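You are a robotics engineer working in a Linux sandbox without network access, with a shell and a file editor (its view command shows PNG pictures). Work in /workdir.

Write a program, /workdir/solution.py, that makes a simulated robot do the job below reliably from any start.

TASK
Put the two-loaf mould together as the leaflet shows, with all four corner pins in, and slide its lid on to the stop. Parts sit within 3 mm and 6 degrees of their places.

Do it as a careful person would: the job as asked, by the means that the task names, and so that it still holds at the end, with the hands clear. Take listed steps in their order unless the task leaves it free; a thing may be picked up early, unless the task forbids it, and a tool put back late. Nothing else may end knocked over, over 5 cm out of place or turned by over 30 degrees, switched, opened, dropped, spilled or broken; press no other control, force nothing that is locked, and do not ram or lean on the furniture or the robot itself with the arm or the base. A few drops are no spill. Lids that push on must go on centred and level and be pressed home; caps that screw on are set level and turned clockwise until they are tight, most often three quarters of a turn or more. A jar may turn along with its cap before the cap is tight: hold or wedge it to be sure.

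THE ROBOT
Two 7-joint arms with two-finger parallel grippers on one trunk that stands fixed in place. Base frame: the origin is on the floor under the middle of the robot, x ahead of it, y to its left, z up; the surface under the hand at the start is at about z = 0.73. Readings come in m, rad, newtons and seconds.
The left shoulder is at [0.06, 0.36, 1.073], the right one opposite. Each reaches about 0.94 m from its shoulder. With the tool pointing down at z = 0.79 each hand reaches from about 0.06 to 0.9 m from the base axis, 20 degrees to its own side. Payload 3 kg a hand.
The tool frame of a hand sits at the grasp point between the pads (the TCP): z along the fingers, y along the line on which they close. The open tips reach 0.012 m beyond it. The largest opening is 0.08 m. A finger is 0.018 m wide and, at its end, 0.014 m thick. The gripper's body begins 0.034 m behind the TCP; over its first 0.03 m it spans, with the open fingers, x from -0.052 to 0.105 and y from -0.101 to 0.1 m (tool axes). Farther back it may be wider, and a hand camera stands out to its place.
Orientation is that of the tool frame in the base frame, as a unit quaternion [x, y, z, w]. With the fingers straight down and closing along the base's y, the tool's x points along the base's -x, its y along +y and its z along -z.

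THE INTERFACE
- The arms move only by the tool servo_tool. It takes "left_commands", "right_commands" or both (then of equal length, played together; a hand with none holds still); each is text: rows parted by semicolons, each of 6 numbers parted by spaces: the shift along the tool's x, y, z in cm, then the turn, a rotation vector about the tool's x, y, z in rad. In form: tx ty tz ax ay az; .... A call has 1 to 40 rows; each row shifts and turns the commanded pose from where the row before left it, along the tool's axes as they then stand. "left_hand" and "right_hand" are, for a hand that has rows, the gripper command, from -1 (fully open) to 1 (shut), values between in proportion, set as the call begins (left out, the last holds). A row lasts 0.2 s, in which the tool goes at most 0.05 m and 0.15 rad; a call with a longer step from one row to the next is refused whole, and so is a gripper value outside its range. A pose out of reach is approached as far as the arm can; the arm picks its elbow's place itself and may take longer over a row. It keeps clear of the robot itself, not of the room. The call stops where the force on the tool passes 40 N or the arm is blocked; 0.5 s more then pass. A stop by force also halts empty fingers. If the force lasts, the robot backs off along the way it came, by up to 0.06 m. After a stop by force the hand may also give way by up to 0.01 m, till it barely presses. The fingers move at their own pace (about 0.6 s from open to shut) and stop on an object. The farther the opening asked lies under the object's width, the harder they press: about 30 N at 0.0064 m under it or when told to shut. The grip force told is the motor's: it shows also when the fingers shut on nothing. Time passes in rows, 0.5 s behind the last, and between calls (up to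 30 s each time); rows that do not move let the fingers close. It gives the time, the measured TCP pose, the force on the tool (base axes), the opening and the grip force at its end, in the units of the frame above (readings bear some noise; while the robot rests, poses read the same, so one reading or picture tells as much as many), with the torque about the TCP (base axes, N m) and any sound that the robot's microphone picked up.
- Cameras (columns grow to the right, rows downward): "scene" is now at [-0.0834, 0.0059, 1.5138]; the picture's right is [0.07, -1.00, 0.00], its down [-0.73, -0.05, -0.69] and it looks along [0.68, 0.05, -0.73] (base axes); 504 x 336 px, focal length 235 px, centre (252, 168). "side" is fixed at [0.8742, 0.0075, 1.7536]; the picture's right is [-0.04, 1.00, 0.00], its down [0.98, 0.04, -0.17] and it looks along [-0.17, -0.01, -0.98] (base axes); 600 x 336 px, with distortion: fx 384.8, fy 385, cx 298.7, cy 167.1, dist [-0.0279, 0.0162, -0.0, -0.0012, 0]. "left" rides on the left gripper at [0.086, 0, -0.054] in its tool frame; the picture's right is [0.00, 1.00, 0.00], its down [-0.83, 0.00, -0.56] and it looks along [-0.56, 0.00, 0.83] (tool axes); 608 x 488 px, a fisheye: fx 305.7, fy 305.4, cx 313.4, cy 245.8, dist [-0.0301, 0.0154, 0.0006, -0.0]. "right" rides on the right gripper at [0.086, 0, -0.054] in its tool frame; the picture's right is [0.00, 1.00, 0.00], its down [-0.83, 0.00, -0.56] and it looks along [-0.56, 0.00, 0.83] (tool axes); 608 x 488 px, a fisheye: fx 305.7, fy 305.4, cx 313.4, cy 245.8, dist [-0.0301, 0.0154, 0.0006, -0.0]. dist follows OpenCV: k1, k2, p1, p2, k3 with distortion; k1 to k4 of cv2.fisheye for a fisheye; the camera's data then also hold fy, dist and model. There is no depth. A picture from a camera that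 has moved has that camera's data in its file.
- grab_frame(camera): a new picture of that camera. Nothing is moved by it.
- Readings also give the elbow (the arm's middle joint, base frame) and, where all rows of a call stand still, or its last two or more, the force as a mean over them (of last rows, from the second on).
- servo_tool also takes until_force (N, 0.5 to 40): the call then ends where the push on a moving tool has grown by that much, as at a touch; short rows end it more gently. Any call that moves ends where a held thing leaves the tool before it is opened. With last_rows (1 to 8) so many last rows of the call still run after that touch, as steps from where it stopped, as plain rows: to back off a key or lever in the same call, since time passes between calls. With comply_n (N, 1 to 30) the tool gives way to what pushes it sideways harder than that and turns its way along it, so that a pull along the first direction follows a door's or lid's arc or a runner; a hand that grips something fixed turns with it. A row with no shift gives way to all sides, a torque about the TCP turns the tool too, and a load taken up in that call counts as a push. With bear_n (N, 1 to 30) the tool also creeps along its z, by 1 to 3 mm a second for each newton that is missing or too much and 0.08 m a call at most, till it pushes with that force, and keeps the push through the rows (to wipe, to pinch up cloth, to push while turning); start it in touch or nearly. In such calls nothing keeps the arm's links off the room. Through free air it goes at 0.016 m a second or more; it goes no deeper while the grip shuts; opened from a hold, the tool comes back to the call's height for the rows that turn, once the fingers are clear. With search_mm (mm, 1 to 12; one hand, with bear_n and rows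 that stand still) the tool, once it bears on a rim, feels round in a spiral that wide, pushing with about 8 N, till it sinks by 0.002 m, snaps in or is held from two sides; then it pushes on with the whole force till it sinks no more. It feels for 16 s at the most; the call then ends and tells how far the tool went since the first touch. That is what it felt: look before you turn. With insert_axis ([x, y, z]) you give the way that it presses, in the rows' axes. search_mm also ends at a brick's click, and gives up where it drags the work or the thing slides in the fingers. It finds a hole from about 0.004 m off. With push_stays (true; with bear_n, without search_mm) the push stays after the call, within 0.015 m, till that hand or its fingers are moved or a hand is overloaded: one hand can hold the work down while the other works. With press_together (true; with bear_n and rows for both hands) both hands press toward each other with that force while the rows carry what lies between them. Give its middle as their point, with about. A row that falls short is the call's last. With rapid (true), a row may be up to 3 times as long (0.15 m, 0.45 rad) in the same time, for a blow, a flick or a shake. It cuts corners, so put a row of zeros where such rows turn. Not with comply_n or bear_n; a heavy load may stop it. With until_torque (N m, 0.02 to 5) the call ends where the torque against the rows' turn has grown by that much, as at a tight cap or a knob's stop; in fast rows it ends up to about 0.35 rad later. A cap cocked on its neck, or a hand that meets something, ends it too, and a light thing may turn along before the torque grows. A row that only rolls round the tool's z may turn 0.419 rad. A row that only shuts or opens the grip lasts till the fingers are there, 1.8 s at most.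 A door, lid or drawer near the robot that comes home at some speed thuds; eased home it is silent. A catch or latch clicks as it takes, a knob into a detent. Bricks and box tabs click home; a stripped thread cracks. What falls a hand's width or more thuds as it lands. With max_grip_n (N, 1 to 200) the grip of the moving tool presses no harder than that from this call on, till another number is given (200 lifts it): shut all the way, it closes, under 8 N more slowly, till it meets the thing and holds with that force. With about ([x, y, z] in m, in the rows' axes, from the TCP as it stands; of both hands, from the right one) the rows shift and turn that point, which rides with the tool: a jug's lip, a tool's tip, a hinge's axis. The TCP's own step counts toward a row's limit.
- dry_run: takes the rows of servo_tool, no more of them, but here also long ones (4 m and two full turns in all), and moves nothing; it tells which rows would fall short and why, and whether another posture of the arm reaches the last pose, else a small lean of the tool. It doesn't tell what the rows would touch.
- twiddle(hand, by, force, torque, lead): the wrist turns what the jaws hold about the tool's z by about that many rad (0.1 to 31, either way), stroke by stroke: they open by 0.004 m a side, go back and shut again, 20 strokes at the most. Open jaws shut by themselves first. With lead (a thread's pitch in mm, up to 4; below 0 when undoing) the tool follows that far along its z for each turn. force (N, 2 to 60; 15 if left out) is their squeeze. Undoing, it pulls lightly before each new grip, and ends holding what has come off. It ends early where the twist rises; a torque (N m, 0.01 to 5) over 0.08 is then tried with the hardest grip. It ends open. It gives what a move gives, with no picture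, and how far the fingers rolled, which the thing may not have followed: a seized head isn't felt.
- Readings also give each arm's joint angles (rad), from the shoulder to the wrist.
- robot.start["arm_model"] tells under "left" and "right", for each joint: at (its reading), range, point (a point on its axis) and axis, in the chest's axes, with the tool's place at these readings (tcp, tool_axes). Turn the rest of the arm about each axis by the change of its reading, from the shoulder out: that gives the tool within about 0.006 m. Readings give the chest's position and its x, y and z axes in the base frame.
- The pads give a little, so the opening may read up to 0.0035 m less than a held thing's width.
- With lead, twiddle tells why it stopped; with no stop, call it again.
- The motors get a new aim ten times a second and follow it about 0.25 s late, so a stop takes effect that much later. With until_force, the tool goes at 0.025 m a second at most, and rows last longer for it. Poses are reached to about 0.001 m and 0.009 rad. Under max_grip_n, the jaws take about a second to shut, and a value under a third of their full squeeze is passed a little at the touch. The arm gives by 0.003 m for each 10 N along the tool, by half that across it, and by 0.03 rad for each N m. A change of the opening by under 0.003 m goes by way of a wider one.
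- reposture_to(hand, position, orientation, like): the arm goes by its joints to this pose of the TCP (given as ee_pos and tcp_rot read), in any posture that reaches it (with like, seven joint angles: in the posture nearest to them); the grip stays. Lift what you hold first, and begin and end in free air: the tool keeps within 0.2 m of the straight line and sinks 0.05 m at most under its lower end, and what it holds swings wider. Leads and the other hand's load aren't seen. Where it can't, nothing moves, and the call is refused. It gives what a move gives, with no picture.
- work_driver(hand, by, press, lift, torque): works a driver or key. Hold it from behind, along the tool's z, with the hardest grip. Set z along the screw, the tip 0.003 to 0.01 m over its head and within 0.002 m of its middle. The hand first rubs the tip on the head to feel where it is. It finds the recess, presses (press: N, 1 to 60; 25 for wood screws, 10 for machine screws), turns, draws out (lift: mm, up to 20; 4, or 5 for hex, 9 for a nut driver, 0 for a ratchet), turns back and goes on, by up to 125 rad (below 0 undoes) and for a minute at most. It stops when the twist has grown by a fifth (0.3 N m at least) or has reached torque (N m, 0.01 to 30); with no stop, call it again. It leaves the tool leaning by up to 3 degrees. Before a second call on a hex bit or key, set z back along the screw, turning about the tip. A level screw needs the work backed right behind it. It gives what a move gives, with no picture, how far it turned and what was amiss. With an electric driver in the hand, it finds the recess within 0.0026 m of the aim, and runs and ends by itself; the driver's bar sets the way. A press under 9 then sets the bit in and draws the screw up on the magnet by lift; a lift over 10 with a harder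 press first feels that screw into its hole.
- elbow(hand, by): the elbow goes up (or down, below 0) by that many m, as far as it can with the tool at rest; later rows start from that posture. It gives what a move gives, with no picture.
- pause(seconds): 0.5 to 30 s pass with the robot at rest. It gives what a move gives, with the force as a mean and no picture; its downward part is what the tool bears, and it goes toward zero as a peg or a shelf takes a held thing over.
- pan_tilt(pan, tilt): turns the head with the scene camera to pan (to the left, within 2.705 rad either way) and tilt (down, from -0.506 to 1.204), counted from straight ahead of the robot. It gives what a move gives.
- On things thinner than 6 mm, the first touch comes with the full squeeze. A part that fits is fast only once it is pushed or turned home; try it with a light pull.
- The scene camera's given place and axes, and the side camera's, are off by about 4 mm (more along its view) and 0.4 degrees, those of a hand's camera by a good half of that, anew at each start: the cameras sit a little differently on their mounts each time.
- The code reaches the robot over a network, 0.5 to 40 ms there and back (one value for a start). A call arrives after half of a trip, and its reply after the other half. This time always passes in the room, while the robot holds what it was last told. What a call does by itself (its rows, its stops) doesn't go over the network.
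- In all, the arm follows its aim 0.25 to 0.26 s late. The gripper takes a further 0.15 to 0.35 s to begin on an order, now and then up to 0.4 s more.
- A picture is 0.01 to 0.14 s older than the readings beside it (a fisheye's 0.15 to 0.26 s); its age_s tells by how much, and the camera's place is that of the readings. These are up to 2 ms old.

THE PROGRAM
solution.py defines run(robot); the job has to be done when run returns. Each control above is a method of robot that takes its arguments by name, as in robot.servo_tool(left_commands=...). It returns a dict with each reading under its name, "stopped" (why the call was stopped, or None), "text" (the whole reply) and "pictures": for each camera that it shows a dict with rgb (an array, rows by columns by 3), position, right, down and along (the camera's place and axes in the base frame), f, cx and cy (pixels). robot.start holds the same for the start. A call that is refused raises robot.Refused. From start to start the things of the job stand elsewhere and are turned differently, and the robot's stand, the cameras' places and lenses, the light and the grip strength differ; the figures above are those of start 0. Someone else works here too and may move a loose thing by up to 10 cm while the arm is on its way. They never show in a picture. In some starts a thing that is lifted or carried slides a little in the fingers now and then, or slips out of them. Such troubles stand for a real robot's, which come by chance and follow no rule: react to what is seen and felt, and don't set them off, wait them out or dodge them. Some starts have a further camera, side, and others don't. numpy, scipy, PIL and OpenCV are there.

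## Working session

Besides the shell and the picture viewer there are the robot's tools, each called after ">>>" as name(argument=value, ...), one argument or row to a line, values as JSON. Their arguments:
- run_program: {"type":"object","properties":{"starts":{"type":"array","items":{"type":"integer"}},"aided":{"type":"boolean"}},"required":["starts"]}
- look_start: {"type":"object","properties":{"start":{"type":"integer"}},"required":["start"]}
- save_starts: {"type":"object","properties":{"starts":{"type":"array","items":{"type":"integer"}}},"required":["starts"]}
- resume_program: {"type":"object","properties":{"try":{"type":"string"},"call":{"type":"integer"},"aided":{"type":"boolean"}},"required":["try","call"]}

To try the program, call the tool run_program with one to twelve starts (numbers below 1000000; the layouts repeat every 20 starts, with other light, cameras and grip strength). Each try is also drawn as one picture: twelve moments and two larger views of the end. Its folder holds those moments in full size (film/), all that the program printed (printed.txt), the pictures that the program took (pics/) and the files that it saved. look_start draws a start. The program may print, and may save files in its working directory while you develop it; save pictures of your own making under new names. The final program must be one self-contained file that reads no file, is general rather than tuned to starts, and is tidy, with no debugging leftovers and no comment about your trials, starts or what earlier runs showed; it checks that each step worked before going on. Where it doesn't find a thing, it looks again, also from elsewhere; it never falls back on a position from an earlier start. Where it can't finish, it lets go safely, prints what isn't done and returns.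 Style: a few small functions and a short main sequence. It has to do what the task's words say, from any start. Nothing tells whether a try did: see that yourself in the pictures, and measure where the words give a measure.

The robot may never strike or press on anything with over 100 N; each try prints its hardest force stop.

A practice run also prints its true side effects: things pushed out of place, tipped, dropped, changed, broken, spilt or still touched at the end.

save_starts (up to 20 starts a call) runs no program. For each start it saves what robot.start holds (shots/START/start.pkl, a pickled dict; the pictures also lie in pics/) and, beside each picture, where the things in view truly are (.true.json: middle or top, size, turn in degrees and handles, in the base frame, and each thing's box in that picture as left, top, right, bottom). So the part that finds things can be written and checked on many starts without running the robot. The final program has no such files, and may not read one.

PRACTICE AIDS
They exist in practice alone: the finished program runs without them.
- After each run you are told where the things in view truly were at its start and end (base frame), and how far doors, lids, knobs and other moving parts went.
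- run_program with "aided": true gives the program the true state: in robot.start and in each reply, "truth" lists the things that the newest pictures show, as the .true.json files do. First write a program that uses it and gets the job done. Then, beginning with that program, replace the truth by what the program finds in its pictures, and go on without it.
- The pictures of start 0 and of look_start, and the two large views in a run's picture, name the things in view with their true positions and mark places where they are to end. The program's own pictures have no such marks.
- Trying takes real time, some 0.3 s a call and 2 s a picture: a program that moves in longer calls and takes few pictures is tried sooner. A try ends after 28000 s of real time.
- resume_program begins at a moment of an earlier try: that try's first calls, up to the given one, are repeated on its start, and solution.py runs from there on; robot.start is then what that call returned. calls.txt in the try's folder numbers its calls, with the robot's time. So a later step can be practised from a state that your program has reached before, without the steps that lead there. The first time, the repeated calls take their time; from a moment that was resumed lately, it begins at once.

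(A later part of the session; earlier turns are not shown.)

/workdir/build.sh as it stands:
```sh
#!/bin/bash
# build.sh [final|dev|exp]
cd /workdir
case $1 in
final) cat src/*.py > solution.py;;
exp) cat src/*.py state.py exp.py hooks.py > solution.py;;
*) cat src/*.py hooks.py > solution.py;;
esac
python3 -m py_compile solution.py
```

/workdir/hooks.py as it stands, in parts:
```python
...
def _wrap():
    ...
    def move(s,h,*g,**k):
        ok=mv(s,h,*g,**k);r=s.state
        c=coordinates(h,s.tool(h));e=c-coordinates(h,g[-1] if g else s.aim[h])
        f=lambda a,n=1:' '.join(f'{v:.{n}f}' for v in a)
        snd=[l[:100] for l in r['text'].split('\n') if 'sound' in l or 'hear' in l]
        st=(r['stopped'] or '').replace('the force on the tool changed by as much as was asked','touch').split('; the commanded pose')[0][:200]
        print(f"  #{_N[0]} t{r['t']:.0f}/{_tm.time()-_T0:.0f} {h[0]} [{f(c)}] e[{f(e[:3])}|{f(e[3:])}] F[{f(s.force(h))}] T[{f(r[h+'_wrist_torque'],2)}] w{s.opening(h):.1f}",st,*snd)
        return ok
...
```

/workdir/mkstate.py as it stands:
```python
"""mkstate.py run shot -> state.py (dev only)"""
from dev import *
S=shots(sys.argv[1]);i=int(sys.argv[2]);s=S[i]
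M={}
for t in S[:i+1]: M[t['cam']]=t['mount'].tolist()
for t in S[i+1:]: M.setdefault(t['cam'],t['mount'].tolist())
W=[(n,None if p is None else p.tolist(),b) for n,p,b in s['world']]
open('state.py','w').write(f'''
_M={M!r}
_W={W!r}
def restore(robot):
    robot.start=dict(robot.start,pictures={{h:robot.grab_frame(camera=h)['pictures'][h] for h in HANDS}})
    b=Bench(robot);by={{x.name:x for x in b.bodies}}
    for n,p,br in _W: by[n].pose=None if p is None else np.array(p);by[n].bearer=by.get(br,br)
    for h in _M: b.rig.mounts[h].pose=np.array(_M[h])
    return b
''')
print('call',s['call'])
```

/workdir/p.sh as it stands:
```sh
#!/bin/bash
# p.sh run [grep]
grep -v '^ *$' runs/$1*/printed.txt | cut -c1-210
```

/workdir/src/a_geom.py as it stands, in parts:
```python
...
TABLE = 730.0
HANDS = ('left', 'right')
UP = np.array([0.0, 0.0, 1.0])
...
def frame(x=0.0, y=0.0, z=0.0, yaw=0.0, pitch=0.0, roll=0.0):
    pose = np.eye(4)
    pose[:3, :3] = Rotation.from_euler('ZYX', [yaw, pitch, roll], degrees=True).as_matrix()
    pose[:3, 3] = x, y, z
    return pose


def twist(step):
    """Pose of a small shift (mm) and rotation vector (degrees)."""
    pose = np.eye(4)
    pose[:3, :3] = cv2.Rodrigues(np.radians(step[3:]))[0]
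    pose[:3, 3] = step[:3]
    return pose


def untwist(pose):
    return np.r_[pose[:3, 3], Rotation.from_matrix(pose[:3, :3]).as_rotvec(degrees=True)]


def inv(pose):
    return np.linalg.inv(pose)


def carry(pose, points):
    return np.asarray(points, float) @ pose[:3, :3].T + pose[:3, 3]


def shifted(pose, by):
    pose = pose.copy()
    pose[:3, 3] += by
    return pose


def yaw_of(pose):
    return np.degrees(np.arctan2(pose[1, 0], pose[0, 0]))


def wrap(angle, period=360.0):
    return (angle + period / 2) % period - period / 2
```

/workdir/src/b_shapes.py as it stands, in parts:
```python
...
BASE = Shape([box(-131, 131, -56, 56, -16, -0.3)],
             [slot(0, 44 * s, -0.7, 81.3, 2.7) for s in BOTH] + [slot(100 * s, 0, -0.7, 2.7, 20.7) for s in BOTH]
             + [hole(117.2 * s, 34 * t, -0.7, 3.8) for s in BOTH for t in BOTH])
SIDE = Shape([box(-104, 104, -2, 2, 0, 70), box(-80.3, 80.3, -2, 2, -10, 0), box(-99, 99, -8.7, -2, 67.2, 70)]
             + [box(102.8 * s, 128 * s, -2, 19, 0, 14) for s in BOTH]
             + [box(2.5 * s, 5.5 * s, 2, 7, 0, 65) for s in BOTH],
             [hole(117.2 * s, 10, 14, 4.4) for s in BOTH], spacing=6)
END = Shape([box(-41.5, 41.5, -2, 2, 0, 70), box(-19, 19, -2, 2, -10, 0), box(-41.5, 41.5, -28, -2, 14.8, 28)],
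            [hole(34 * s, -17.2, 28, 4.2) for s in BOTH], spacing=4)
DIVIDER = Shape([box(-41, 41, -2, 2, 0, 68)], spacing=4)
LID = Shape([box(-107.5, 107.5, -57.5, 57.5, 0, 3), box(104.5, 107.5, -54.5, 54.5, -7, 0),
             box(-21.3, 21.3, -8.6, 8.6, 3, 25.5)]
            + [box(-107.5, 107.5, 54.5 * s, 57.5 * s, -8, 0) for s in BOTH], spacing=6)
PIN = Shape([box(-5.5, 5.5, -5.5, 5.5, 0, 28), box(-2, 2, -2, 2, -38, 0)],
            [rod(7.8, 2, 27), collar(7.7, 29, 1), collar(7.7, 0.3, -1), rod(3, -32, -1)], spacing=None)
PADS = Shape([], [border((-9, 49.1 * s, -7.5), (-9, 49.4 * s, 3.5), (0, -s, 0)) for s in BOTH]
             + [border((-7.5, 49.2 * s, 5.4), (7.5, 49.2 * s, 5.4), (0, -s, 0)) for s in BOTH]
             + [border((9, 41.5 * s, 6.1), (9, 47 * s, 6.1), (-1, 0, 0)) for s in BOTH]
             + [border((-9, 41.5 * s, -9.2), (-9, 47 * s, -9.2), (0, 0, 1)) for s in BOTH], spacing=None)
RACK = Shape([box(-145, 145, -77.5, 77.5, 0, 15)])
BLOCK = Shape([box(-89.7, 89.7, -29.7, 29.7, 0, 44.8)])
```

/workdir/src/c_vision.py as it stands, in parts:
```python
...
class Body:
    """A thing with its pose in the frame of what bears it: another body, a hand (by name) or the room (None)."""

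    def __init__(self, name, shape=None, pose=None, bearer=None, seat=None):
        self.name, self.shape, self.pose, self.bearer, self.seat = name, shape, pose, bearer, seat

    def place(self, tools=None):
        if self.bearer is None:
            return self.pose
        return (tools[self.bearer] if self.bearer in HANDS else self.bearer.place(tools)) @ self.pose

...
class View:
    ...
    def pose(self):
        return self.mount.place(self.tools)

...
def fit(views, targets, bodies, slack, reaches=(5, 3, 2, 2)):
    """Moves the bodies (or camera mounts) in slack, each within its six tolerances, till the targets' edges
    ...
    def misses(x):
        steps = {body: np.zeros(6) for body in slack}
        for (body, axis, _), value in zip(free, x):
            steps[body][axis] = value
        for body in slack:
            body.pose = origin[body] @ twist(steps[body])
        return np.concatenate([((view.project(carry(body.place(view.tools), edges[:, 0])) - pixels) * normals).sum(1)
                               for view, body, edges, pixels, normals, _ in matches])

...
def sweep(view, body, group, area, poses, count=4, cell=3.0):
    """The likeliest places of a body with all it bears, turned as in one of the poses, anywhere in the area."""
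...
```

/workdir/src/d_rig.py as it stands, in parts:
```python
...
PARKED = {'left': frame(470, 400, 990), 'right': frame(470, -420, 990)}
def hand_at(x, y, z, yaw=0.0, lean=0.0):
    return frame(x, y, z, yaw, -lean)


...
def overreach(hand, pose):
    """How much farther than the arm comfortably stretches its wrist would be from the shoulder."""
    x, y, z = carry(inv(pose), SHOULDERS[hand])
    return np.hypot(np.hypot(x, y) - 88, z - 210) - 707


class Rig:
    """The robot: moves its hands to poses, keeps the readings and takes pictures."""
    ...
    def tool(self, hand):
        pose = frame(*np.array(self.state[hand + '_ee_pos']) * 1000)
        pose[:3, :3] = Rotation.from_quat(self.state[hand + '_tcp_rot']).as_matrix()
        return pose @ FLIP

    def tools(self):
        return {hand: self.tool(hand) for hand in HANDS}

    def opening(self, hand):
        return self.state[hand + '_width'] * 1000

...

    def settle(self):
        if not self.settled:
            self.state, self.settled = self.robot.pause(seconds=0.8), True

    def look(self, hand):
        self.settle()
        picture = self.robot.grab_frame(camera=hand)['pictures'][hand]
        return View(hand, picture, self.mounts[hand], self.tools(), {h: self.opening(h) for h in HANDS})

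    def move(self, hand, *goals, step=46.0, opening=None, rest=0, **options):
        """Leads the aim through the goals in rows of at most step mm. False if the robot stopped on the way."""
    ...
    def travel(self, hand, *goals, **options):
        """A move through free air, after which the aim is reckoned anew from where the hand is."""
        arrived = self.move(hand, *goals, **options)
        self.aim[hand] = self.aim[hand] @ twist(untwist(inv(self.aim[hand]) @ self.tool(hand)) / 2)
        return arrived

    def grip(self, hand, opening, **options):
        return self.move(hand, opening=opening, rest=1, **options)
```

```bash
cd /workdir
python3 - <<'E'
import re
p='src/c_vision.py';s=open(p).read()
s=s.replace("""            body.pose = origin[body] @ twist(steps[body])
""","""            body.pose = twist(steps[body]) @ origin[body] if body.bearer in HANDS else origin[body] @ twist(steps[body])
""")
open(p,'w').write(s)
p='src/d_rig.py';s=open(p).read()
s=s.replace("""    def settle(self):""","""    def holds(self, hand, width):
        return abs(self.opening(hand) - width) < 2.5 and self.state[hand + '_grasp_force'] > 8

    def settle(self):""")
open(p,'w').write(s)
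p='hooks.py';s=open(p).read()
s=s.replace("w{s.opening(h):.1f}\"","w{s.opening(h):.1f} g{r[h+'_grasp_force']:.0f}\"")
open(p,'w').write(s)
E
cat > src/e_bench.py <<'E'
# ---------------------------------------------------------------- the things on the table

ON_TABLE = (15, 15, 0, 0, 0, 8)              # tolerances of a fit: shifts along and turns about a thing's own axes
IN_HOLDER = (1.5, 1, 1, 0.7, 0.7, 0.5)
IN_FINGERS = (2, 0.3, 1, 0.1, 0.5, 0.1)      # along and about the hand's axes


class Trouble(Exception):
    """A step did not work out."""


class Part(Body):
    """A part of the mould: its seat on the base, how it is gripped, and the poses by which it nears the seat."""

    def __init__(self, name, shape, pose, bearer, seat, hand, grasp, width, opening, ways):
        super().__init__(name, shape, pose, bearer)
        self.seat, self.hand, self.grasp, self.width, self.opening, self.ways = seat, hand, grasp, width, opening, ways


class Bench:
    """The robot and what it knows of the things on the table."""

    def __init__(self, robot):
        self.rig = Rig(robot)
        self.base, self.rack, self.block = Body('base', BASE), Body('rack', RACK), Body('pin holder', BLOCK)
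        between_sides = [frame(0, 15, 74, 15), frame(0, 15, 63, 15), frame(0, 15, 62), frame(0, 2, 45), frame(0, 2, 16),
                         frame(0, 0, 12)]
        self.sides = [Part(name, SIDE, frame(0, y, 15.6), self.rack, frame(0, 0, 0, yaw) @ frame(0, -44), 'left',
                           frame(0, 2.5, 55, yaw), 9, 30, [frame(0, 0, 13)])
                      for name, y, yaw in (('near side', 56, 0), ('far side', 12, 180))]
        self.ends = [Part(name, END, frame(94 * s, -40, 15.6), self.rack, frame(100 * s, 0, 0, 90 * s), 'left',
                          frame(x, 0, 57, 180), 4, 20, between_sides)
                     for name, s, x in (('left end', -1, 0), ('right end', 1, -18))]
        self.pins = [Part(f'pin {k + 1}', PIN, frame(45 * k - 67.5, 0, 45), self.block, frame(117.2 * s, 34 * t, 28, 180),
                          'right', frame(0, 0, 20), 15.6, 32, [frame(0, 0, 41)])
                     for k, (s, t) in enumerate([(-1, 1), (-1, -1), (1, 1), (1, -1)])]
        self.divider = Part('divider', DIVIDER, frame(0, -45, 5), self.rack, frame(0, 0, 0, 90), 'left',
                            frame(0, 0, 55), 4, 20, [frame(0, 0, 73)])
        self.lid = Part('lid', LID, None, None, frame(0, 0, 70), 'right', frame(0, 0, 19.5, -90), 44, 62, [frame(209, 0, 4)])
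        self.parts = [*self.sides, *self.ends, *self.pins, self.divider, self.lid]
        self.bodies = [self.base, self.rack, self.block, *self.parts]

    def group(self, *bearers):
        """The bodies with all that they bear."""
        return [body for body in self.bodies if body in bearers or body.bearer in bearers]

    def refine(self, view, body, slack=ON_TABLE, reaches=(5, 3, 2, 2)):
        return fit([view], self.group(body), self.bodies, {body: slack}, reaches)

    def search(self, view, body, around, span):
        """Looks for a thing on the table within span of a pose and 45 degrees of its turn. True if it is found."""
        x, y, z = around[:3, 3]
        area = max(x - span, 560), x + span, max(y - span, -385), y + span
        before, tried = body.pose, []
        turns = [frame(0, 0, z, yaw_of(around) + turn) for turn in np.arange(-45, 46, 2.5)]
        for body.pose in sweep(view, body, self.group(body), area, turns):
            tried.append((self.refine(view, body), body.pose))
        share, body.pose = max(tried, key=lambda entry: entry[0])
        if share < 0.5:
            body.pose = before
        return share >= 0.5

    def spot(self, view, body):
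        """Brings the pose of a thing on the table up to date. False if the picture does not show it."""
        before = body.pose
        if self.refine(view, body) > 0.5:
            return True
        body.pose = before
        return self.search(view, body, before, 120)


E
cat > src/f_job.py <<'E'
# ---------------------------------------------------------------- the steps

TRAVEL = 900.0      # the height of the fingers at which what they carry clears everything


def hop(rig, hand, goal, **options):
    """Goes up, over and down to the goal."""
    here = rig.aim[hand]
    if np.linalg.norm((goal - here)[:2, 3]) < 12 and abs(wrap(yaw_of(goal) - yaw_of(here))) < 18:
        path = [goal]
    else:
        path = [shifted(pose, (TRAVEL - pose[2, 3]) * UP) for pose in (here, goal) if pose[2, 3] < TRAVEL] + [goal]
    if not rig.travel(hand, *path, **options):
        raise Trouble(f'the {hand} hand was stopped on its way')


def leaning(hand, grasp, places):
    """The grasp with the smallest lean about the fingers' line at which the hand reaches it at all the places."""
    grasps = [grasp @ hand_at(0, 0, 0, 0, lean) for lean in sorted(range(-26, 27, 2), key=abs)]
    return min(grasps, key=lambda g: max(0, *(overreach(hand, place @ g) for place in places)))


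def survey(bench, hand, station, guesses):
    rig = bench.rig
    hop(rig, hand, station, opening=80)
    view, mount, pads = rig.look(hand), rig.mounts[hand], Body('pads', PADS, np.eye(4), hand)
    print('pads', fit([view], [pads], [], {mount: (3, 3, 3, 0.05, 0.05, 0.05)}, (10, 7, 5, 3, 2)))
    for thing, guess in guesses.items():
        if not bench.search(view, thing, guess, 150):
            raise Trouble(f'the {thing.name} was not found')
    slack = {mount: (1, 1, 1, 0.15, 0.15, 0.15)} | {thing: ON_TABLE for thing in guesses}
    print('calibration', fit([view], [pads, *bench.group(*guesses)], bench.bodies, slack, (4, 3, 2)), untwist(mount.pose))


def locate(bench, hand, thing):
    view = bench.rig.look(hand)
    if not bench.spot(view, thing):
        raise Trouble(f'the {thing.name} was not found')
    return view


def pick(bench, hand, part, grasp):
    rig = bench.rig
    holder = part.bearer or part
    for _ in range(4):
        hop(rig, hand, shifted(part.place() @ grasp, 60 * UP), opening=part.opening)
        before = part.place()
        view = locate(bench, hand, holder)
        if np.linalg.norm((part.place() - before)[:3, 3]) < 8:
            break
    goal = part.place() @ grasp
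    if not rig.move(hand, shifted(goal, 35 * UP), goal, step=5, until_force=8):
        raise Trouble(f'the fingers met something on their way to the {part.name}')
    any(rig.grip(hand, 0, max_grip_n=100) for _ in range(3))
    if not rig.holds(hand, part.width):
        raise Trouble(f'the {part.name} was missed')
    off = untwist(inv(goal) @ rig.tool(hand)) * ((0, 0, 1, 0, 0, 0) if part.shape is PIN else (1, 0, 1, 0, 1, 0))
    part.pose, part.bearer = inv(grasp @ twist(off)), hand
    if not rig.move(hand, shifted(rig.aim[hand], 42 * UP), step=11) or not rig.holds(hand, part.width):
        raise Trouble(f'the {part.name} did not come along')


def tool_for(bench, part, way):
    return bench.base.pose @ part.seat @ way @ inv(part.pose)


def off_seat(bench, part):
    return untwist(inv(bench.base.pose @ part.seat) @ part.place(bench.rig.tools()))


def hold_over(bench, part):
    """Brings the carried part to the start of its way into the seat."""
    rig, hand = bench.rig, part.hand
    for _ in range(3):
        goal = shifted(tool_for(bench, part, part.ways[0]), 8 * UP)
        hop(rig, hand, goal)
        view = locate(bench, hand, bench.base)
        before = part.pose
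        share = bench.refine(view, part, IN_FINGERS)
        print('  held', share, untwist(part.pose @ inv(before)))
        if part.shape is SIDE:
            part.pose = before
        rig.aim[hand] = rig.tool(hand)
        if share < 0.25:
            raise Trouble(f'the {part.name} is not seen in the hand')
        if np.linalg.norm((tool_for(bench, part, part.ways[0]) - goal)[:2, 3]) < 6:
            return


def let_go(bench, hand, part):
    rig = bench.rig
    rig.grip(hand, part.opening)
    rig.move(hand, shifted(rig.tool(hand), 60 * UP), step=15)


def push_in(bench, part):
    rig, hand = bench.rig, part.hand
    rig.travel(hand, tool_for(bench, part, part.ways[0]), step=5)
    if len(part.ways) > 1 and not rig.move(hand, *[tool_for(bench, part, way) for way in part.ways], step=5, until_force=15):
        return False
    rig.move(hand, tool_for(bench, part, frame(0, 0, -3)), step=3, until_force=22)
    for _ in range(2):
        height = off_seat(bench, part)[2]
        if not 1.5 < height < part.ways[-1][2, 3] - 5:
            break
        rig.move(hand, shifted(rig.tool(hand), -(height + 4) * UP), step=3, until_force=22)
    return off_seat(bench, part)[2] < 1.5


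def install(bench, part):
    rig, base, hand = bench.rig, bench.base, part.hand
    print('==', part.name)
    pick(bench, hand, part, leaning(hand, part.grasp, [part.place(), base.pose @ part.seat]))
    for _ in range(3):
        hold_over(bench, part)
        seated = push_in(bench, part)
        miss = off_seat(bench, part)
        print('  seated', seated, miss)
        if seated:
            break
        rig.move(hand, shifted(rig.tool(hand), (part.ways[0][2, 3] + 8 - miss[2]) * UP), step=10)
    else:
        raise Trouble(f'the {part.name} did not go in')
    part.pose, part.bearer = part.seat, base
    let_go(bench, hand, part)
    view = locate(bench, hand, base)
    print('  check', bench.refine(view, part, IN_HOLDER), untwist(inv(part.seat) @ part.pose))
    part.pose = part.seat


def corners(body):
    low, high = body.shape.boxes[0]
    return carry(body.pose, [(x, y, 0) for x in (low[0], high[0]) for y in (low[1], high[1])])


def draw_base(bench):
    rig, base, lid = bench.rig, bench.base, bench.lid
    left, right = corners(bench.rack)[:, 1].min() - 131, corners(bench.block)[:, 1].max() + 131
    y = max(min(left - 22, -30), min((left + right) / 2, right + 22))
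    target, parking = frame(632, y, TABLE + 16, -90), frame(762, y, TABLE + 8, -90)
    pick(bench, 'left', lid, leaning('left', lid.grasp @ frame(yaw=180), [lid.pose, parking]))
    hop(rig, 'left', frame(660, 230, 850, -90) @ inv(lid.pose))
    hook = hand_at(0, -30, 0, 90, 15)
    for _ in range(3):
        before = base.pose
        hop(rig, 'right', shifted(base.pose @ hook, 60 * UP), opening=60)
        locate(bench, 'right', base)
        if np.linalg.norm((base.pose - before)[:3, 3]) < 8:
            break
    rig.move('right', shifted(base.pose @ hook, 24 * UP), shifted(base.pose @ hook, 8 * UP), step=4, until_force=6)
    height = rig.tool('right')[2, 3] - base.pose[2, 3]
    hook = hand_at(0, -43, height - 6, 90, 15)
    rig.move('right', base.pose @ hand_at(0, -30, height - 5, 90, 15), base.pose @ hook, step=4)
    rig.move('right', target @ hook, step=12)
    rig.move('right', target @ hand_at(0, -41, height + 6, 90, 15), shifted(target @ hook, 70 * UP), step=25)
    base.pose = target
    locate(bench, 'right', base)
    print('base', untwist(inv(target) @ base.pose))
    hop(rig, 'right', PARKED['right'])
    hop(rig, 'left', shifted(parking @ inv(lid.pose), 12 * UP))
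    rig.move('left', shifted(parking @ inv(lid.pose), -5 * UP), step=4, until_force=8)
    lid.pose, lid.bearer = parking, None
    let_go(bench, 'left', lid)


def slide_lid(bench):
    rig, base, lid, hand = bench.rig, bench.base, bench.lid, 'right'
    print('== lid')
    pick(bench, hand, lid, lid.grasp)
    hold_over(bench, lid)
    rig.travel(hand, tool_for(bench, lid, lid.ways[0]), step=5)
    rig.move(hand, tool_for(bench, lid, frame(209, 0, -3)), step=1, until_force=2.5)
    print('  touch', off_seat(bench, lid))
    z = np.clip(off_seat(bench, lid)[2] + 0.5, -1, 3)
    for x, z in ((209, z), (200, z), (185, z), (150, 0.7), (100, 0.7), (50, 0.7), (10, 0.7), (-5, 0.7)):
        if not rig.move(hand, tool_for(bench, lid, frame(x, 0, z)), step=4, until_force=10):
            break
    print('  seated', off_seat(bench, lid))
    lid.pose, lid.bearer = lid.seat, base
    let_go(bench, hand, lid)
    view = locate(bench, hand, base)
    print('  check', bench.refine(view, lid, IN_HOLDER), untwist(inv(lid.seat) @ lid.pose))


def run(robot):
    bench = Bench(robot)
    rig = bench.rig
    survey(bench, 'right', hand_at(690, -170, 980), {bench.base: frame(800, -80, TABLE + 16, -90), bench.lid: frame(700, -80, TABLE + 8, -90), bench.block: frame(750, -280, TABLE)})
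    hop(rig, 'right', PARKED['right'])
    survey(bench, 'left', hand_at(690, 140, 980), {bench.rack: frame(760, 170, TABLE)})
    draw_base(bench)
    for part in [*bench.sides, *bench.ends]:
        install(bench, part)
    hop(rig, 'left', PARKED['left'])
    for pin in bench.pins:
        install(bench, pin)
    hop(rig, 'right', PARKED['right'])
    install(bench, bench.divider)
    hop(rig, 'left', PARKED['left'])
    slide_lid(bench)
    hop(rig, 'right', PARKED['right'])


E
sed -i 's/def __init__(self, name, shape=None, pose=None, bearer=None, seat=None):/def __init__(self, name, shape=None, pose=None, bearer=None):/; s/self.name, self.shape, self.pose, self.bearer, self.seat = name, shape, pose, bearer, seat/self.name, self.shape, self.pose, self.bearer = name, shape, pose, bearer/' src/c_vision.py
./build.sh dev
```

```text
(no output)
```

>>> run_program(
  starts=[0,1,2,3,4,5],
  aided=true,
)

```text
start 0: the program ran to its end; ended at 116 s after 71 calls; force stops 0; side effects: mould side1 is still touched; picture: runs/012_start0/film.png
truly, at the start (base frame, m): black mould base middle [0.834, -0.066, 0.738], turned -82.0 degrees; black sliding lid middle [0.628, -0.111, 0.747], turned -88.0 degrees; long mould side middle [0.738, 0.199, 0.776], turned -6.0 degrees; short mould end middle [0.637, 0.14, 0.775], turned -6.0 degrees; long mould side middle [0.743, 0.243, 0.776], turned -6.0 degrees; short mould end middle [0.824, 0.119, 0.775], turned -6.0 degrees; copper divider middle [0.731, 0.138, 0.769], turned -6.0 degrees; brass corner pin middle [0.703, -0.278, 0.771], turned -89.0 degrees; brass corner pin middle [0.748, -0.277, 0.771], turned -89.0 degrees; brass corner pin middle [0.793, -0.276, 0.771], turned -89.0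 degrees; brass corner pin middle [0.838, -0.275, 0.771], turned -89.0 degrees; pin holder middle [0.771, -0.277, 0.752], turned 1.0 degrees; red press bar middle [0.75, 0.338, 0.76], turned 0.0 degrees; slotted holder middle [0.736, 0.182, 0.745], turned -6.0 degrees; white nozzle middle [0.657, 0.48, 0.75], turned -90.0 degrees; grey clamp plate middle [0.75, 0.406, 0.76], turned 0.0 degrees
truly, at the end (base frame, m): black mould base middle [0.632, -0.065, 0.738], turned -90.0 degrees; black sliding lid middle [0.762, -0.065, 0.747], turned -90.0 degrees; long mould side middle [0.671, -0.066, 0.79], turned 90.0 degrees; short mould end middle [0.637, 0.14, 0.775], turned -6.0 degrees; long mould side middle [0.594, -0.065, 0.776], turned -90.0 degrees; short mould end middle [0.824, 0.119, 0.775], turned -6.0 degrees; copper divider middle [0.731, 0.138, 0.769], turned -6.0 degrees; brass corner pin middle [0.703, -0.278, 0.771], turned -89.0 degrees; brass corner pin middle [0.748, -0.277, 0.771], turned -89.0 degrees; brass corner pin middle [0.793, -0.276, 0.771], turned -89.0 degrees; brass corner pin middle [0.838, -0.275, 0.771], turned -89.0 degrees; pin holder middle [0.771, -0.277, 0.752], turned 1.0 degrees; slotted holder middle [0.736, 0.182, 0.745], turned -6.0 degrees; loaf mould leaflet middle [1.081, -0.101, 0.863], turned -81.0 degrees; red press bar middle [0.75, 0.338, 0.76], turned 0.0 degrees

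start 1: the program ran to its end; ended at 189 s after 107 calls; force stops 0; side effects: none; picture: runs/012_start1/film.png
truly, at the start (base frame, m): black mould base middle [0.842, -0.077, 0.738], turned -89.0 degrees; black sliding lid middle [0.662, -0.105, 0.747], turned -100.0 degrees; long mould side middle [0.75, 0.218, 0.776], turned -8.0 degrees; short mould end middle [0.647, 0.162, 0.775], turned -8.0 degrees; long mould side middle [0.756, 0.262, 0.776], turned -8.0 degrees; short mould end middle [0.833, 0.136, 0.775], turned -8.0 degrees; copper divider middle [0.741, 0.157, 0.769], turned -8.0 degrees; brass corner pin middle [0.679, -0.285, 0.771], turned -107.0 degrees; brass corner pin middle [0.722, -0.298, 0.771], turned -107.0 degrees; brass corner pin middle [0.765, -0.311, 0.771], turned -107.0 degrees; brass corner pin middle [0.808, -0.324, 0.771], turned -107.0 degrees; red press bar middle [0.75, 0.338, 0.76], turned 0.0 degrees; grey clamp plate middle [0.75, 0.406, 0.76], turned 0.0 degrees; pin holder middle [0.744, -0.304, 0.752], turned -17.0 degrees; slotted holder middle [0.747, 0.201, 0.745], turned -8.0 degrees; white nozzle middle [0.657, 0.48, 0.75], turned -90.0 degrees
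truly, at the end (base frame, m): black mould base middle [0.632, -0.054, 0.738], turned -90.0 degrees; black sliding lid middle [0.762, -0.051, 0.747], turned -90.0 degrees; long mould side middle [0.671, -0.054, 0.776], turned 90.0 degrees; short mould end middle [0.631, 0.059, 0.775], turned -180.0 degrees; long mould side middle [0.593, -0.054, 0.776], turned -90.0 degrees; short mould end middle [0.633, -0.167, 0.775], turned 1.0 degrees; copper divider middle [0.741, 0.157, 0.769], turned -8.0 degrees; brass corner pin middle [0.666, 0.063, 0.77], turned 1.0 degrees; brass corner pin middle [0.722, -0.298, 0.771], turned -107.0 degrees; brass corner pin middle [0.765, -0.311, 0.771], turned -107.0 degrees; brass corner pin middle [0.808, -0.324, 0.771], turned -107.0 degrees; slotted holder middle [0.747, 0.201, 0.745], turned -8.0 degrees; red press bar middle [0.75, 0.338, 0.76], turned 0.0 degrees; white nozzle middle [0.657, 0.48, 0.75], turned -90.0 degrees; white nozzle middle [0.657, 0.535, 0.75], turned -90.0 degrees; grey clamp plate middle [0.75, 0.406, 0.76], turned 0.0 degrees

start 2: the program ran to its end; ended at 117 s after 76 calls; force stops 1, the hardest at 40 N; side effects: mould side1 is still touched; picture: runs/012_start2/film.png
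truly, at the start (base frame, m): black mould base middle [0.816, -0.109, 0.738], turned -95.0 degrees; black sliding lid middle [0.659, -0.098, 0.747], turned -82.0 degrees; long mould side middle [0.737, 0.211, 0.776], turned -13.0 degrees; short mould end middle [0.629, 0.163, 0.775], turned -13.0 degrees; long mould side middle [0.747, 0.254, 0.776], turned -13.0 degrees; short mould end middle [0.813, 0.121, 0.775], turned -13.0 degrees; copper divider middle [0.723, 0.15, 0.769], turned -13.0 degrees; brass corner pin middle [0.717, -0.327, 0.771], turned -82.0 degrees; brass corner pin middle [0.762, -0.321, 0.771], turned -82.0 degrees; brass corner pin middle [0.806, -0.315, 0.771], turned -82.0 degrees; brass corner pin middle [0.851, -0.309, 0.771], turned -82.0 degrees; slotted holder middle [0.733, 0.194, 0.745], turned -13.0 degrees; red press bar middle [0.75, 0.338, 0.76], turned 0.0 degrees; pin holder middle [0.784, -0.318, 0.752], turned 8.0 degrees; grey clamp plate middle [0.75, 0.406, 0.76], turned 0.0 degrees; white nozzle middle [0.657, 0.48, 0.75], turned -90.0 degrees
truly, at the end (base frame, m): black mould base middle [0.633, -0.069, 0.738], turned -90.0 degrees; black sliding lid middle [0.76, -0.068, 0.747], turned -90.0 degrees; long mould side middle [0.672, -0.07, 0.79], turned 89.0 degrees; short mould end middle [0.629, 0.163, 0.775], turned -13.0 degrees; long mould side middle [0.594, -0.069, 0.776], turned -90.0 degrees; short mould end middle [0.813, 0.122, 0.775], turned -13.0 degrees; copper divider middle [0.723, 0.15, 0.769], turned -13.0 degrees; brass corner pin middle [0.717, -0.327, 0.771], turned -82.0 degrees; brass corner pin middle [0.762, -0.321, 0.771], turned -82.0 degrees; brass corner pin middle [0.806, -0.315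, 0.771], turned -82.0 degrees; brass corner pin middle [0.851, -0.309, 0.771], turned -82.0 degrees; pin holder middle [0.784, -0.318, 0.752], turned 8.0 degrees; slotted holder middle [0.733, 0.194, 0.745], turned -13.0 degrees; loaf mould leaflet middle [1.054, -0.064, 0.863], turned -105.0 degrees; red press bar middle [0.75, 0.338, 0.76], turned 0.0 degrees

start 3: the program ran to its end; ended at 179 s after 101 calls; force stops 0; side effects: mould pin1 is still touched; picture: runs/012_start3/film.png
truly, at the start (base frame, m): black mould base middle [0.804, -0.099, 0.738], turned -92.0 degrees; black sliding lid middle [0.655, -0.069, 0.747], turned -94.0 degrees; long mould side middle [0.817, 0.228, 0.776], turned 5.0 degrees; short mould end middle [0.729, 0.15, 0.775], turned 5.0 degrees; long mould side middle [0.813, 0.272, 0.776], turned 5.0 degrees; short mould end middle [0.916, 0.166, 0.775], turned 5.0 degrees; copper divider middle [0.822, 0.166, 0.769], turned 5.0 degrees; brass corner pin middle [0.659, -0.301, 0.771], turned -86.0 degrees; brass corner pin middle [0.704, -0.298, 0.771], turned -86.0 degrees; brass corner pin middle [0.749, -0.295, 0.771], turned -86.0 degrees; brass corner pin middle [0.794, -0.292, 0.771], turned -86.0 degrees; pin holder middle [0.726, -0.297, 0.752], turned 4.0 degrees; red press bar middle [0.75, 0.338, 0.76], turned 0.0 degrees; grey clamp plate middle [0.75, 0.406, 0.76], turned 0.0 degrees
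truly, at the end (base frame, m): black mould base middle [0.63, -0.035, 0.738], turned -90.0 degrees; black sliding lid middle [0.762, -0.033, 0.747], turned -90.0 degrees; long mould side middle [0.669, -0.035, 0.776], turned 90.0 degrees; short mould end middle [0.63, 0.078, 0.775], turned -180.0 degrees; long mould side middle [0.591, -0.035, 0.776], turned -90.0 degrees; short mould end middle [0.631, -0.148, 0.775], turned 1.0 degrees; copper divider middle [0.822, 0.166, 0.769], turned 5.0 degrees; brass corner pin middle [0.663, 0.082, 0.818], turned 0.0 degrees; brass corner pin middle [0.704, -0.298, 0.771], turned -86.0 degrees; brass corner pin middle [0.749, -0.295, 0.771], turned -86.0 degrees; brass corner pin middle [0.794, -0.292, 0.771], turned -86.0 degrees; slotted holder middle [0.818, 0.211, 0.745], turned 5.0 degrees; red press bar middle [0.75, 0.338, 0.76], turned 0.0 degrees; white nozzle middle [0.657, 0.48, 0.75], turned -90.0 degrees; white nozzle middle [0.657, 0.535, 0.75], turned -90.0 degrees; grey clamp plate middle [0.75, 0.406, 0.76], turned 0.0 degrees

start 4: the program ran to its end; ended at 370 s after 210 calls; force stops 0; side effects: none; picture: runs/012_start4/film.png
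truly, at the start (base frame, m): black mould base middle [0.811, -0.11, 0.738], turned -88.0 degrees; black sliding lid middle [0.638, -0.082, 0.747], turned -97.0 degrees; long mould side middle [0.766, 0.205, 0.776], turned -6.0 degrees; short mould end middle [0.665, 0.144, 0.775], turned -6.0 degrees; long mould side middle [0.77, 0.248, 0.776], turned -6.0 degrees; short mould end middle [0.852, 0.126, 0.775], turned -6.0 degrees; copper divider middle [0.76, 0.143, 0.769], turned -6.0 degrees; brass corner pin middle [0.763, -0.296, 0.771], turned -87.0 degrees; brass corner pin middle [0.808, -0.294, 0.771], turned -87.0 degrees; brass corner pin middle [0.853, -0.291, 0.771], turned -87.0 degrees; brass corner pin middle [0.898, -0.289, 0.771], turned -87.0 degrees; red press bar middle [0.75, 0.338, 0.76], turned 0.0 degrees; slotted holder middle [0.764, 0.188, 0.745], turned -6.0 degrees; grey clamp plate middle [0.75, 0.406, 0.76], turned 0.0 degrees; white nozzle middle [0.657, 0.48, 0.75], turned -90.0 degrees; ribbed drying board middle [0.75, 0.44, 0.742], turned -90.0 degrees
truly, at the end (base frame, m): black mould base middle [0.634, -0.058, 0.738], turned -90.0 degrees; black sliding lid middle [0.633, -0.057, 0.825], turned -90.0 degrees; long mould side middle [0.673, -0.058, 0.776], turned 90.0 degrees; short mould end middle [0.634, 0.055, 0.775], turned 180.0 degrees; long mould side middle [0.595, -0.058, 0.776], turned -90.0 degrees; short mould end middle [0.633, -0.172, 0.775], turned 0.0 degrees; copper divider middle [0.634, -0.058, 0.78], turned -1.0 degrees; brass corner pin middle [0.668, 0.059, 0.77], turned -1.0 degrees; brass corner pin middle [0.601, 0.06, 0.77], turned -1.0 degrees; brass corner pin middle [0.667, -0.176,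 0.77], turned 0.0 degrees; brass corner pin middle [0.6, -0.175, 0.77], turned 0.0 degrees; white nozzle middle [0.657, 0.48, 0.75], turned -90.0 degrees; white nozzle middle [0.657, 0.535, 0.75], turned -90.0 degrees; grey clamp plate middle [0.75, 0.406, 0.76], turned 0.0 degrees; red press bar middle [0.75, 0.338, 0.76], turned 0.0 degrees; ribbed drying board middle [0.75, 0.44, 0.742], turned -90.0 degrees

start 5: the program ran to its end; ended at 346 s after 194 calls; force stops 0; side effects: none; picture: runs/012_start5/film.png
truly, at the start (base frame, m): black mould base middle [0.843, -0.077, 0.738], turned -96.0 degrees; black sliding lid middle [0.669, -0.1, 0.747], turned -75.0 degrees; long mould side middle [0.741, 0.209, 0.776], turned -12.0 degrees; short mould end middle [0.635, 0.161, 0.775], turned -12.0 degrees; long mould side middle [0.751, 0.252, 0.776], turned -12.0 degrees; short mould end middle [0.818, 0.121, 0.775], turned -12.0 degrees; copper divider middle [0.728, 0.149, 0.769], turned -12.0 degrees; brass corner pin middle [0.611, -0.304, 0.771], turned -89.0 degrees; brass corner pin middle [0.656, -0.303, 0.771], turned -89.0 degrees; brass corner pin middle [0.701, -0.302, 0.771], turned -89.0 degrees; brass corner pin middle [0.746, -0.301, 0.771], turned -89.0 degrees; pin holder middle [0.679, -0.303, 0.752], turned 1.0 degrees; slotted holder middle [0.738, 0.193, 0.745], turned -12.0 degrees; red press bar middle [0.75, 0.338, 0.76], turned 0.0 degrees; grey clamp plate middle [0.75, 0.406, 0.76], turned 0.0 degrees
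truly, at the end (base frame, m): black mould base middle [0.634, -0.068, 0.738], turned -90.0 degrees; black sliding lid middle [0.63, -0.258, 0.807], turned -88.0 degrees; long mould side middle [0.673, -0.068, 0.776], turned 90.0 degrees; short mould end middle [0.634, 0.045, 0.775], turned -179.0 degrees; long mould side middle [0.595, -0.068, 0.776], turned -90.0 degrees; short mould end middle [0.634, -0.182, 0.775], turned 0.0 degrees; copper divider middle [0.634, -0.067, 0.78], turned 0.0 degrees; brass corner pin middle [0.667, 0.049, 0.77], turned 1.0 degrees; brass corner pin middle [0.6, 0.049, 0.77], turned 1.0 degrees; brass corner pin middle [0.668, -0.186, 0.77], turned 1.0 degrees; brass corner pin middle [0.6, -0.185, 0.77], turned 0.0 degrees; pin holder middle [0.678, -0.3, 0.752], turned 1.0 degrees; white nozzle middle [0.657, 0.48, 0.75], turned -90.0 degrees; white nozzle middle [0.657, 0.535, 0.75], turned -90.0 degrees; grey clamp plate middle [0.75, 0.406, 0.76], turned 0.0 degrees; red press bar middle [0.75, 0.338, 0.76], turned 0.0 degrees
```

```bash
cd /workdir; ./p.sh 012_start4 | sed -n '/== left end/,$p' | grep -v 'shot\|nozzle\|thumb' | cut -c1-170 | sed -n '/== pin 1/,/== pin 2/p;/== divider/,$p'
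```

```text
== pin 1
  #110 t185/416 r [763.2 -300.7 857.9 3.1 -0.1 -0.1] e[0.2 -4.0 2.9|-0.0 -0.1 -0.1] F[-0.2 0.0 0.2] T[0.01 -0.01 -0.02] w31.9 g0 
    refine pin holder 0.90 [ 0.2   0.32  0.    0.    0.   -0.1 ] -> [ 830.55 -292.7     3.02]
  #113 t190/424 r [762.7 -296.2 793.6 3.1 -0.1 -0.1] e[-0.4 0.1 -1.4|0.1 -0.1 -0.1] F[1.0 0.3 0.5] T[-0.01 0.02 -0.01] w31.9 g0 
  #114 t191/427 r [762.7 -296.3 793.6 3.1 -0.1 -0.1] e[-0.4 -0.0 -1.4|0.1 -0.1 -0.1] F[0.1 0.4 -0.3] T[-0.05 0.02 0.00] w15.9 g23 
  #115 t193/431 r [762.7 -295.8 835.9 3.1 -0.1 -0.1] e[-0.4 0.5 -1.1|0.1 -0.1 -0.1] F[1.5 0.1 -0.2] T[0.01 0.03 0.00] w15.9 g23 
  #116 t197/440 r [669.3 57.3 839.3 89.5 -0.2 0.0] e[0.5 -0.2 -2.3|-0.1 -0.2 0.0] F[0.2 -0.1 -0.4] T[0.01 0.03 -0.02] w15.9 g23 
      TRUE brass corner pin [669.  57. 816.] yaw -1.0 tilt 0
    refine base 0.43 [0.07 0.13 0.   0.   0.   0.13] -> [634.21 -59.6  -90.23]
    refine base 0.58 [0.15 1.28 0.   0.   0.   0.33] -> [633.28 -59.68 -90.03]
    refine base 0.17 [-0.05 -0.06  0.    0.    0.   -1.23] -> [643.93 -59.48 -84.08]
    refine base 0.35 [-0.59  1.24  0.    0.    0.    1.12] -> [624.31 -59.11 -96.74]
    refine base 0.09 [-2.81  0.38  0.    0.    0.    0.25] -> [ 731.99   24.14 -102.61]
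    refine pin 1 0.76 [ 0.84  0.08  0.05  0.   -0.03  0.  ] -> 
  held 0.7586580086580087 [ 0.83  0.08  0.05  0.   -0.03  0.  ]
  #119 t202/454 r [666.9 57.3 834.7 90.0 -0.2 0.0] e[-0.5 0.6 1.2|0.0 -0.2 0.0] F[0.1 0.3 -0.8] T[-0.01 -0.02 -0.03] w15.9 g23 
  #120 t205/476 r [667.8 58.1 792.4 89.8 0.4 -0.1] e[0.4 1.4 2.9|-0.1 0.4 -0.1] F[-0.8 -1.6 4.2] T[-0.08 0.02 -0.03] w15.9 g23 
  seated True [ 1.31 -0.41 -0.15 -0.08  0.38 -0.13]
  #121 t207/485 r [667.8 58.1 792.5 90.0 0.3 0.0] e[0.4 1.4 3.0|0.0 0.3 0.0] F[0.4 -0.3 -0.2] T[0.01 0.00 0.00] w31.9 g0 
  #122 t208/488 r [666.8 59.1 852.3 90.0 0.5 0.0] e[-1.0 1.0 -0.2|0.0 0.2 0.0] F[-0.4 -0.2 0.0] T[0.02 -0.03 0.01] w31.9 g0 
      TRUE brass corner pin [668.  58. 770.] yaw 0.0 tilt 1
    refine base 0.66 [-0.33  0.89  0.    0.    0.    0.38] -> [634.17 -59.35 -89.66]
    refine pin 1 0.82 [-0.16 -0.37 -0.04  0.11 -0.03  0.  ] -> 
  check 0.8181818181818182 [-0.16 -0.37 -0.04  0.11 -0.03  0.  ]
== pin 2
== divider
  #171 t292/656 l [758.3 142.6 850.4 -5.6 0.0 0.2] e[-1.4 -1.2 0.4|0.3 0.0 0.2] F[0.2 0.0 0.1] T[0.02 0.04 0.01] w20.2 g0 
    refine rack 0.91 [-0.57 -0.81  0.    0.    0.    0.05] -> [763.67 187.8   -5.84]
  #174 t297/661 l [758.4 144.2 790.6 -5.6 -0.1 0.2] e[-0.7 1.2 0.6|0.2 -0.1 0.2] F[-0.5 0.3 0.0] T[0.03 0.01 -0.03] w20.2 g0 
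  #175 t298/663 l [758.3 144.1 790.6 -6.1 -0.1 0.2] e[-0.8 1.1 0.6|-0.2 -0.1 0.2] F[-0.5 -0.1 -0.7] T[-0.04 0.00 0.03] w3.8 g23 
  #176 t299/666 l [758.4 144.3 832.8 -6.1 -0.1 0.2] e[-0.7 1.3 0.8|-0.2 -0.1 0.2] F[0.0 0.4 -2.0] T[-0.01 0.03 0.01] w3.8 g23 
  #177 t302/673 l [632.1 -59.7 884.7 -0.3 -0.2 0.0] e[-0.9 0.2 2.1|-0.4 -0.1 0.0] F[-1.1 0.0 -1.3] T[0.00 0.01 -0.01] w3.8 g23 
      TRUE copper divider [633. -60. 863.] yaw 0.0 tilt 0
    refine base 0.49 [-0.28 -0.29  0.    0.    0.   -0.28] -> [633.58 -59.62 -90.24]
    refine base 0.50 [-0.29  1.58  0.    0.    0.   -0.28] -> [633.58 -59.61 -90.24]
    refine base 0.21 [0.35 0.52 0.   0.   0.   0.02] -> [632.47 -57.31 -97.45]
    refine base 0.22 [-0.26  0.12  0.    0.    0.   -0.27] -> [629.08 -62.62 -82.73]
    refine base 0.16 [-0.95 -0.24  0.    0.    0.   -0.14] -> [ 622.97  -58.92 -102.6 ]
    refine divider 0.97 [ 0.19  0.04  0.21 -0.02  0.05 -0.  ] -> 
  held 0.973704268292683 [ 0.24  0.06  0.21 -0.02  0.05 -0.  ]
  #180 t310/696 l [632.7 -59.0 872.3 0.2 -0.2 -0.0] e[0.3 0.7 -2.1|0.5 -0.1 -0.0] F[0.3 0.1 -0.7] T[0.02 -0.01 -0.01] w3.8 g23 
  #181 t316/735 l [632.2 -59.2 801.8 -0.3 -0.2 0.0] e[-0.2 0.5 3.4|-0.1 -0.1 -0.0] F[-1.4 -0.9 7.8] T[0.03 0.05 -0.04] w3.7 g23 
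  seated True [-0.18  0.44  0.41 -0.02 -0.08 -0.1 ]
  #182 t318/746 l [632.2 -59.3 801.8 -0.3 -0.2 0.0] e[-0.2 0.4 3.4|-0.1 -0.1 -0.0] F[0.4 0.5 0.6] T[0.02 -0.02 -0.01] w19.6 g0 
  #183 t320/747 l [631.7 -57.8 861.2 -0.3 -0.2 0.0] e[-0.5 1.5 -0.6|0.0 0.0 0.0] F[0.7 -1.0 -0.7] T[0.02 0.00 -0.02] w19.6 g0 
      TRUE copper divider [633. -59. 780.] yaw 0.0 tilt 0
    refine base 0.56 [ 0.01  0.23  0.    0.    0.   -0.09] -> [633.81 -59.61 -90.33]
    refine divider 1.00 [-0.09  0.02  0.3  -0.01 -0.14 -0.13] -> 
  check 1.0 [-0.09  0.02  0.3  -0.01 -0.14 -0.13]
  #186 t325/754 l [471.3 401.1 988.2 -0.0 -0.1 0.2] e[1.3 1.1 -1.8|-0.0 -0.1 0.2] F[0.3 -1.3 0.9] T[0.01 0.01 0.03] w19.6 g0 
== lid
  #187 t330/759 r [762.0 -55.0 817.9 180.1 -0.2 0.1] e[0.0 2.9 0.4|0.1 -0.2 0.1] F[0.1 -0.1 -0.7] T[0.03 0.00 -0.03] w61.9 g0 
    refine lid 0.59 [ 0.49 -0.04  0.    0.    0.    0.06] -> [761.96 -58.41 -89.94]
  #190 t335/765 r [762.8 -56.6 757.5 180.0 -0.2 0.1] e[0.8 1.8 0.0|-0.1 -0.2 0.1] F[-0.2 0.9 0.2] T[0.01 0.00 0.00] w61.9 g0 
  #191 t337/768 r [763.1 -57.0 757.7 180.0 -0.1 -0.2] e[1.1 1.4 0.2|-0.1 -0.1 -0.2] F[-0.5 1.1 0.0] T[-0.30 0.04 -0.03] w43.9 g24 
  #192 t338/771 r [762.2 -58.0 799.1 180.0 -0.1 -0.2] e[0.2 0.4 -0.4|-0.1 -0.1 -0.2] F[0.5 0.6 -3.9] T[0.01 0.02 0.01] w43.9 g23 
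  #193 t341/777 r [633.9 -268.3 848.2 179.7 -0.2 -0.3] e[0.2 0.3 0.5|-0.0 -0.1 -0.3] F[-0.1 0.1 -1.7] T[-0.03 -0.04 0.03] w43.9 g23 
      TRUE black sliding lid [ 633. -269.  837.] yaw -90.0 tilt 0
    refine base 0.78 [-1.03 -0.89  0.    0.    0.    0.14] -> [632.92 -58.58 -90.19]
    refine lid 0.89 [ 0.11  0.16  0.74  0.06 -0.02  0.03] -> 
  held 0.8920243773184949 [-0.14  0.11  0.74  0.02  0.06  0.03]
  #196 t343/783 r [633.9 -267.3 838.7 179.7 0.2 0.2] e[0.7 0.2 -0.3|-0.1 0.4 0.2] F[0.1 -0.1 -2.4] T[0.04 0.00 0.00] w43.9 g23 
  #197 t345/788 r [633.0 -267.2 836.0 179.7 0.2 0.2] e[-0.2 0.3 4.0|-0.1 0.4 0.2] F[-0.3 0.6 -2.4] T[-0.03 0.00 -0.05] w43.9 g23 stopped in row 5 (right hand): touch
  touch [208.81  -0.1    1.03   0.4   -0.25  -0.12]
  #198 t345/790 r [633.2 -267.2 836.0 179.7 -0.3 0.1] e[-0.0 0.3 -0.5|-0.1 -0.2 0.1] F[-0.8 -0.9 -3.3] T[0.06 0.02 -0.02] w43.9 g24 
  #199 t346/792 r [633.6 -258.1 836.0 179.7 -0.3 0.1] e[0.3 0.4 -0.5|-0.1 -0.2 0.1] F[0.7 0.3 -2.9] T[-0.01 -0.01 0.01] w43.9 g23 
  #200 t348/796 r [632.5 -243.4 835.8 179.7 -0.3 0.1] e[-0.8 0.1 -0.7|-0.1 -0.2 0.1] F[-0.4 -0.6 -2.6] T[0.00 -0.01 0.02] w43.9 g23 
  #201 t350/806 r [633.1 -208.8 835.6 179.5 -0.3 0.0] e[-0.3 -0.3 -0.1|-0.2 -0.2 0.0] F[0.1 -0.1 -2.0] T[0.07 -0.03 0.02] w43.9 g23 
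  #202 t353/821 r [633.6 -158.7 835.7 179.7 -0.3 0.1] e[0.0 -0.2 0.0|-0.1 -0.2 0.1] F[0.4 -0.2 -3.8] T[0.01 -0.04 0.05] w43.9 g23 
  #203 t356/837 r [633.0 -109.3 835.8 179.7 -0.3 0.2] e[-0.8 -0.8 0.1|-0.1 -0.2 0.3] F[0.0 0.3 -3.2] T[0.00 -0.01 0.01] w43.9 g23 
  #204 t359/845 r [633.4 -68.7 836.2 179.7 -0.3 0.2] e[-0.5 -0.2 0.5|-0.1 -0.2 0.3] F[0.2 0.2 -2.8] T[0.04 0.01 0.02] w43.9 g24 
  #205 t360/852 r [633.3 -57.1 835.9 179.7 -0.3 0.2] e[-0.6 -3.6 0.2|-0.1 -0.2 0.3] F[0.3 -6.4 -2.5] T[-0.20 0.04 0.05] w43.9 g23 
  seated [-1.29 -0.69  0.94 -0.17 -0.25 -0.12]
  #206 t362/861 r [633.3 -57.1 836.1 179.7 -0.3 0.2] e[-0.6 -3.6 0.4|-0.1 -0.2 0.3] F[-0.3 0.7 -0.4] T[-0.03 0.01 0.03] w61.9 g0 
  #207 t363/864 r [632.8 -58.4 896.4 179.7 -0.3 0.2] e[-0.5 -1.3 0.3|0.0 0.0 0.0] F[0.0 0.2 -0.5] T[-0.01 -0.02 -0.01] w61.9 g0 
      TRUE black sliding lid [633. -57. 825.] yaw -90.0 tilt 0
    refine base 0.67 [-1.43  0.19  0.    0.    0.   -0.17] -> [633.12 -57.15 -90.36]
    refine lid 0.82 [ 0.34 -0.18 -0.03 -0.29  0.26 -0.06] -> 
  check 0.8158072126727334 [ 0.34 -0.18 -0.03 -0.29  0.26 -0.06]
  #210 t370/876 r [469.6 -421.9 989.4 -0.2 -0.1 0.3] e[-0.4 -1.9 -0.6|-0.2 -0.1 0.3] F[-0.1 0.4 -1.1] T[0.02 -0.03 -0.01] w61.9 g0 
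```

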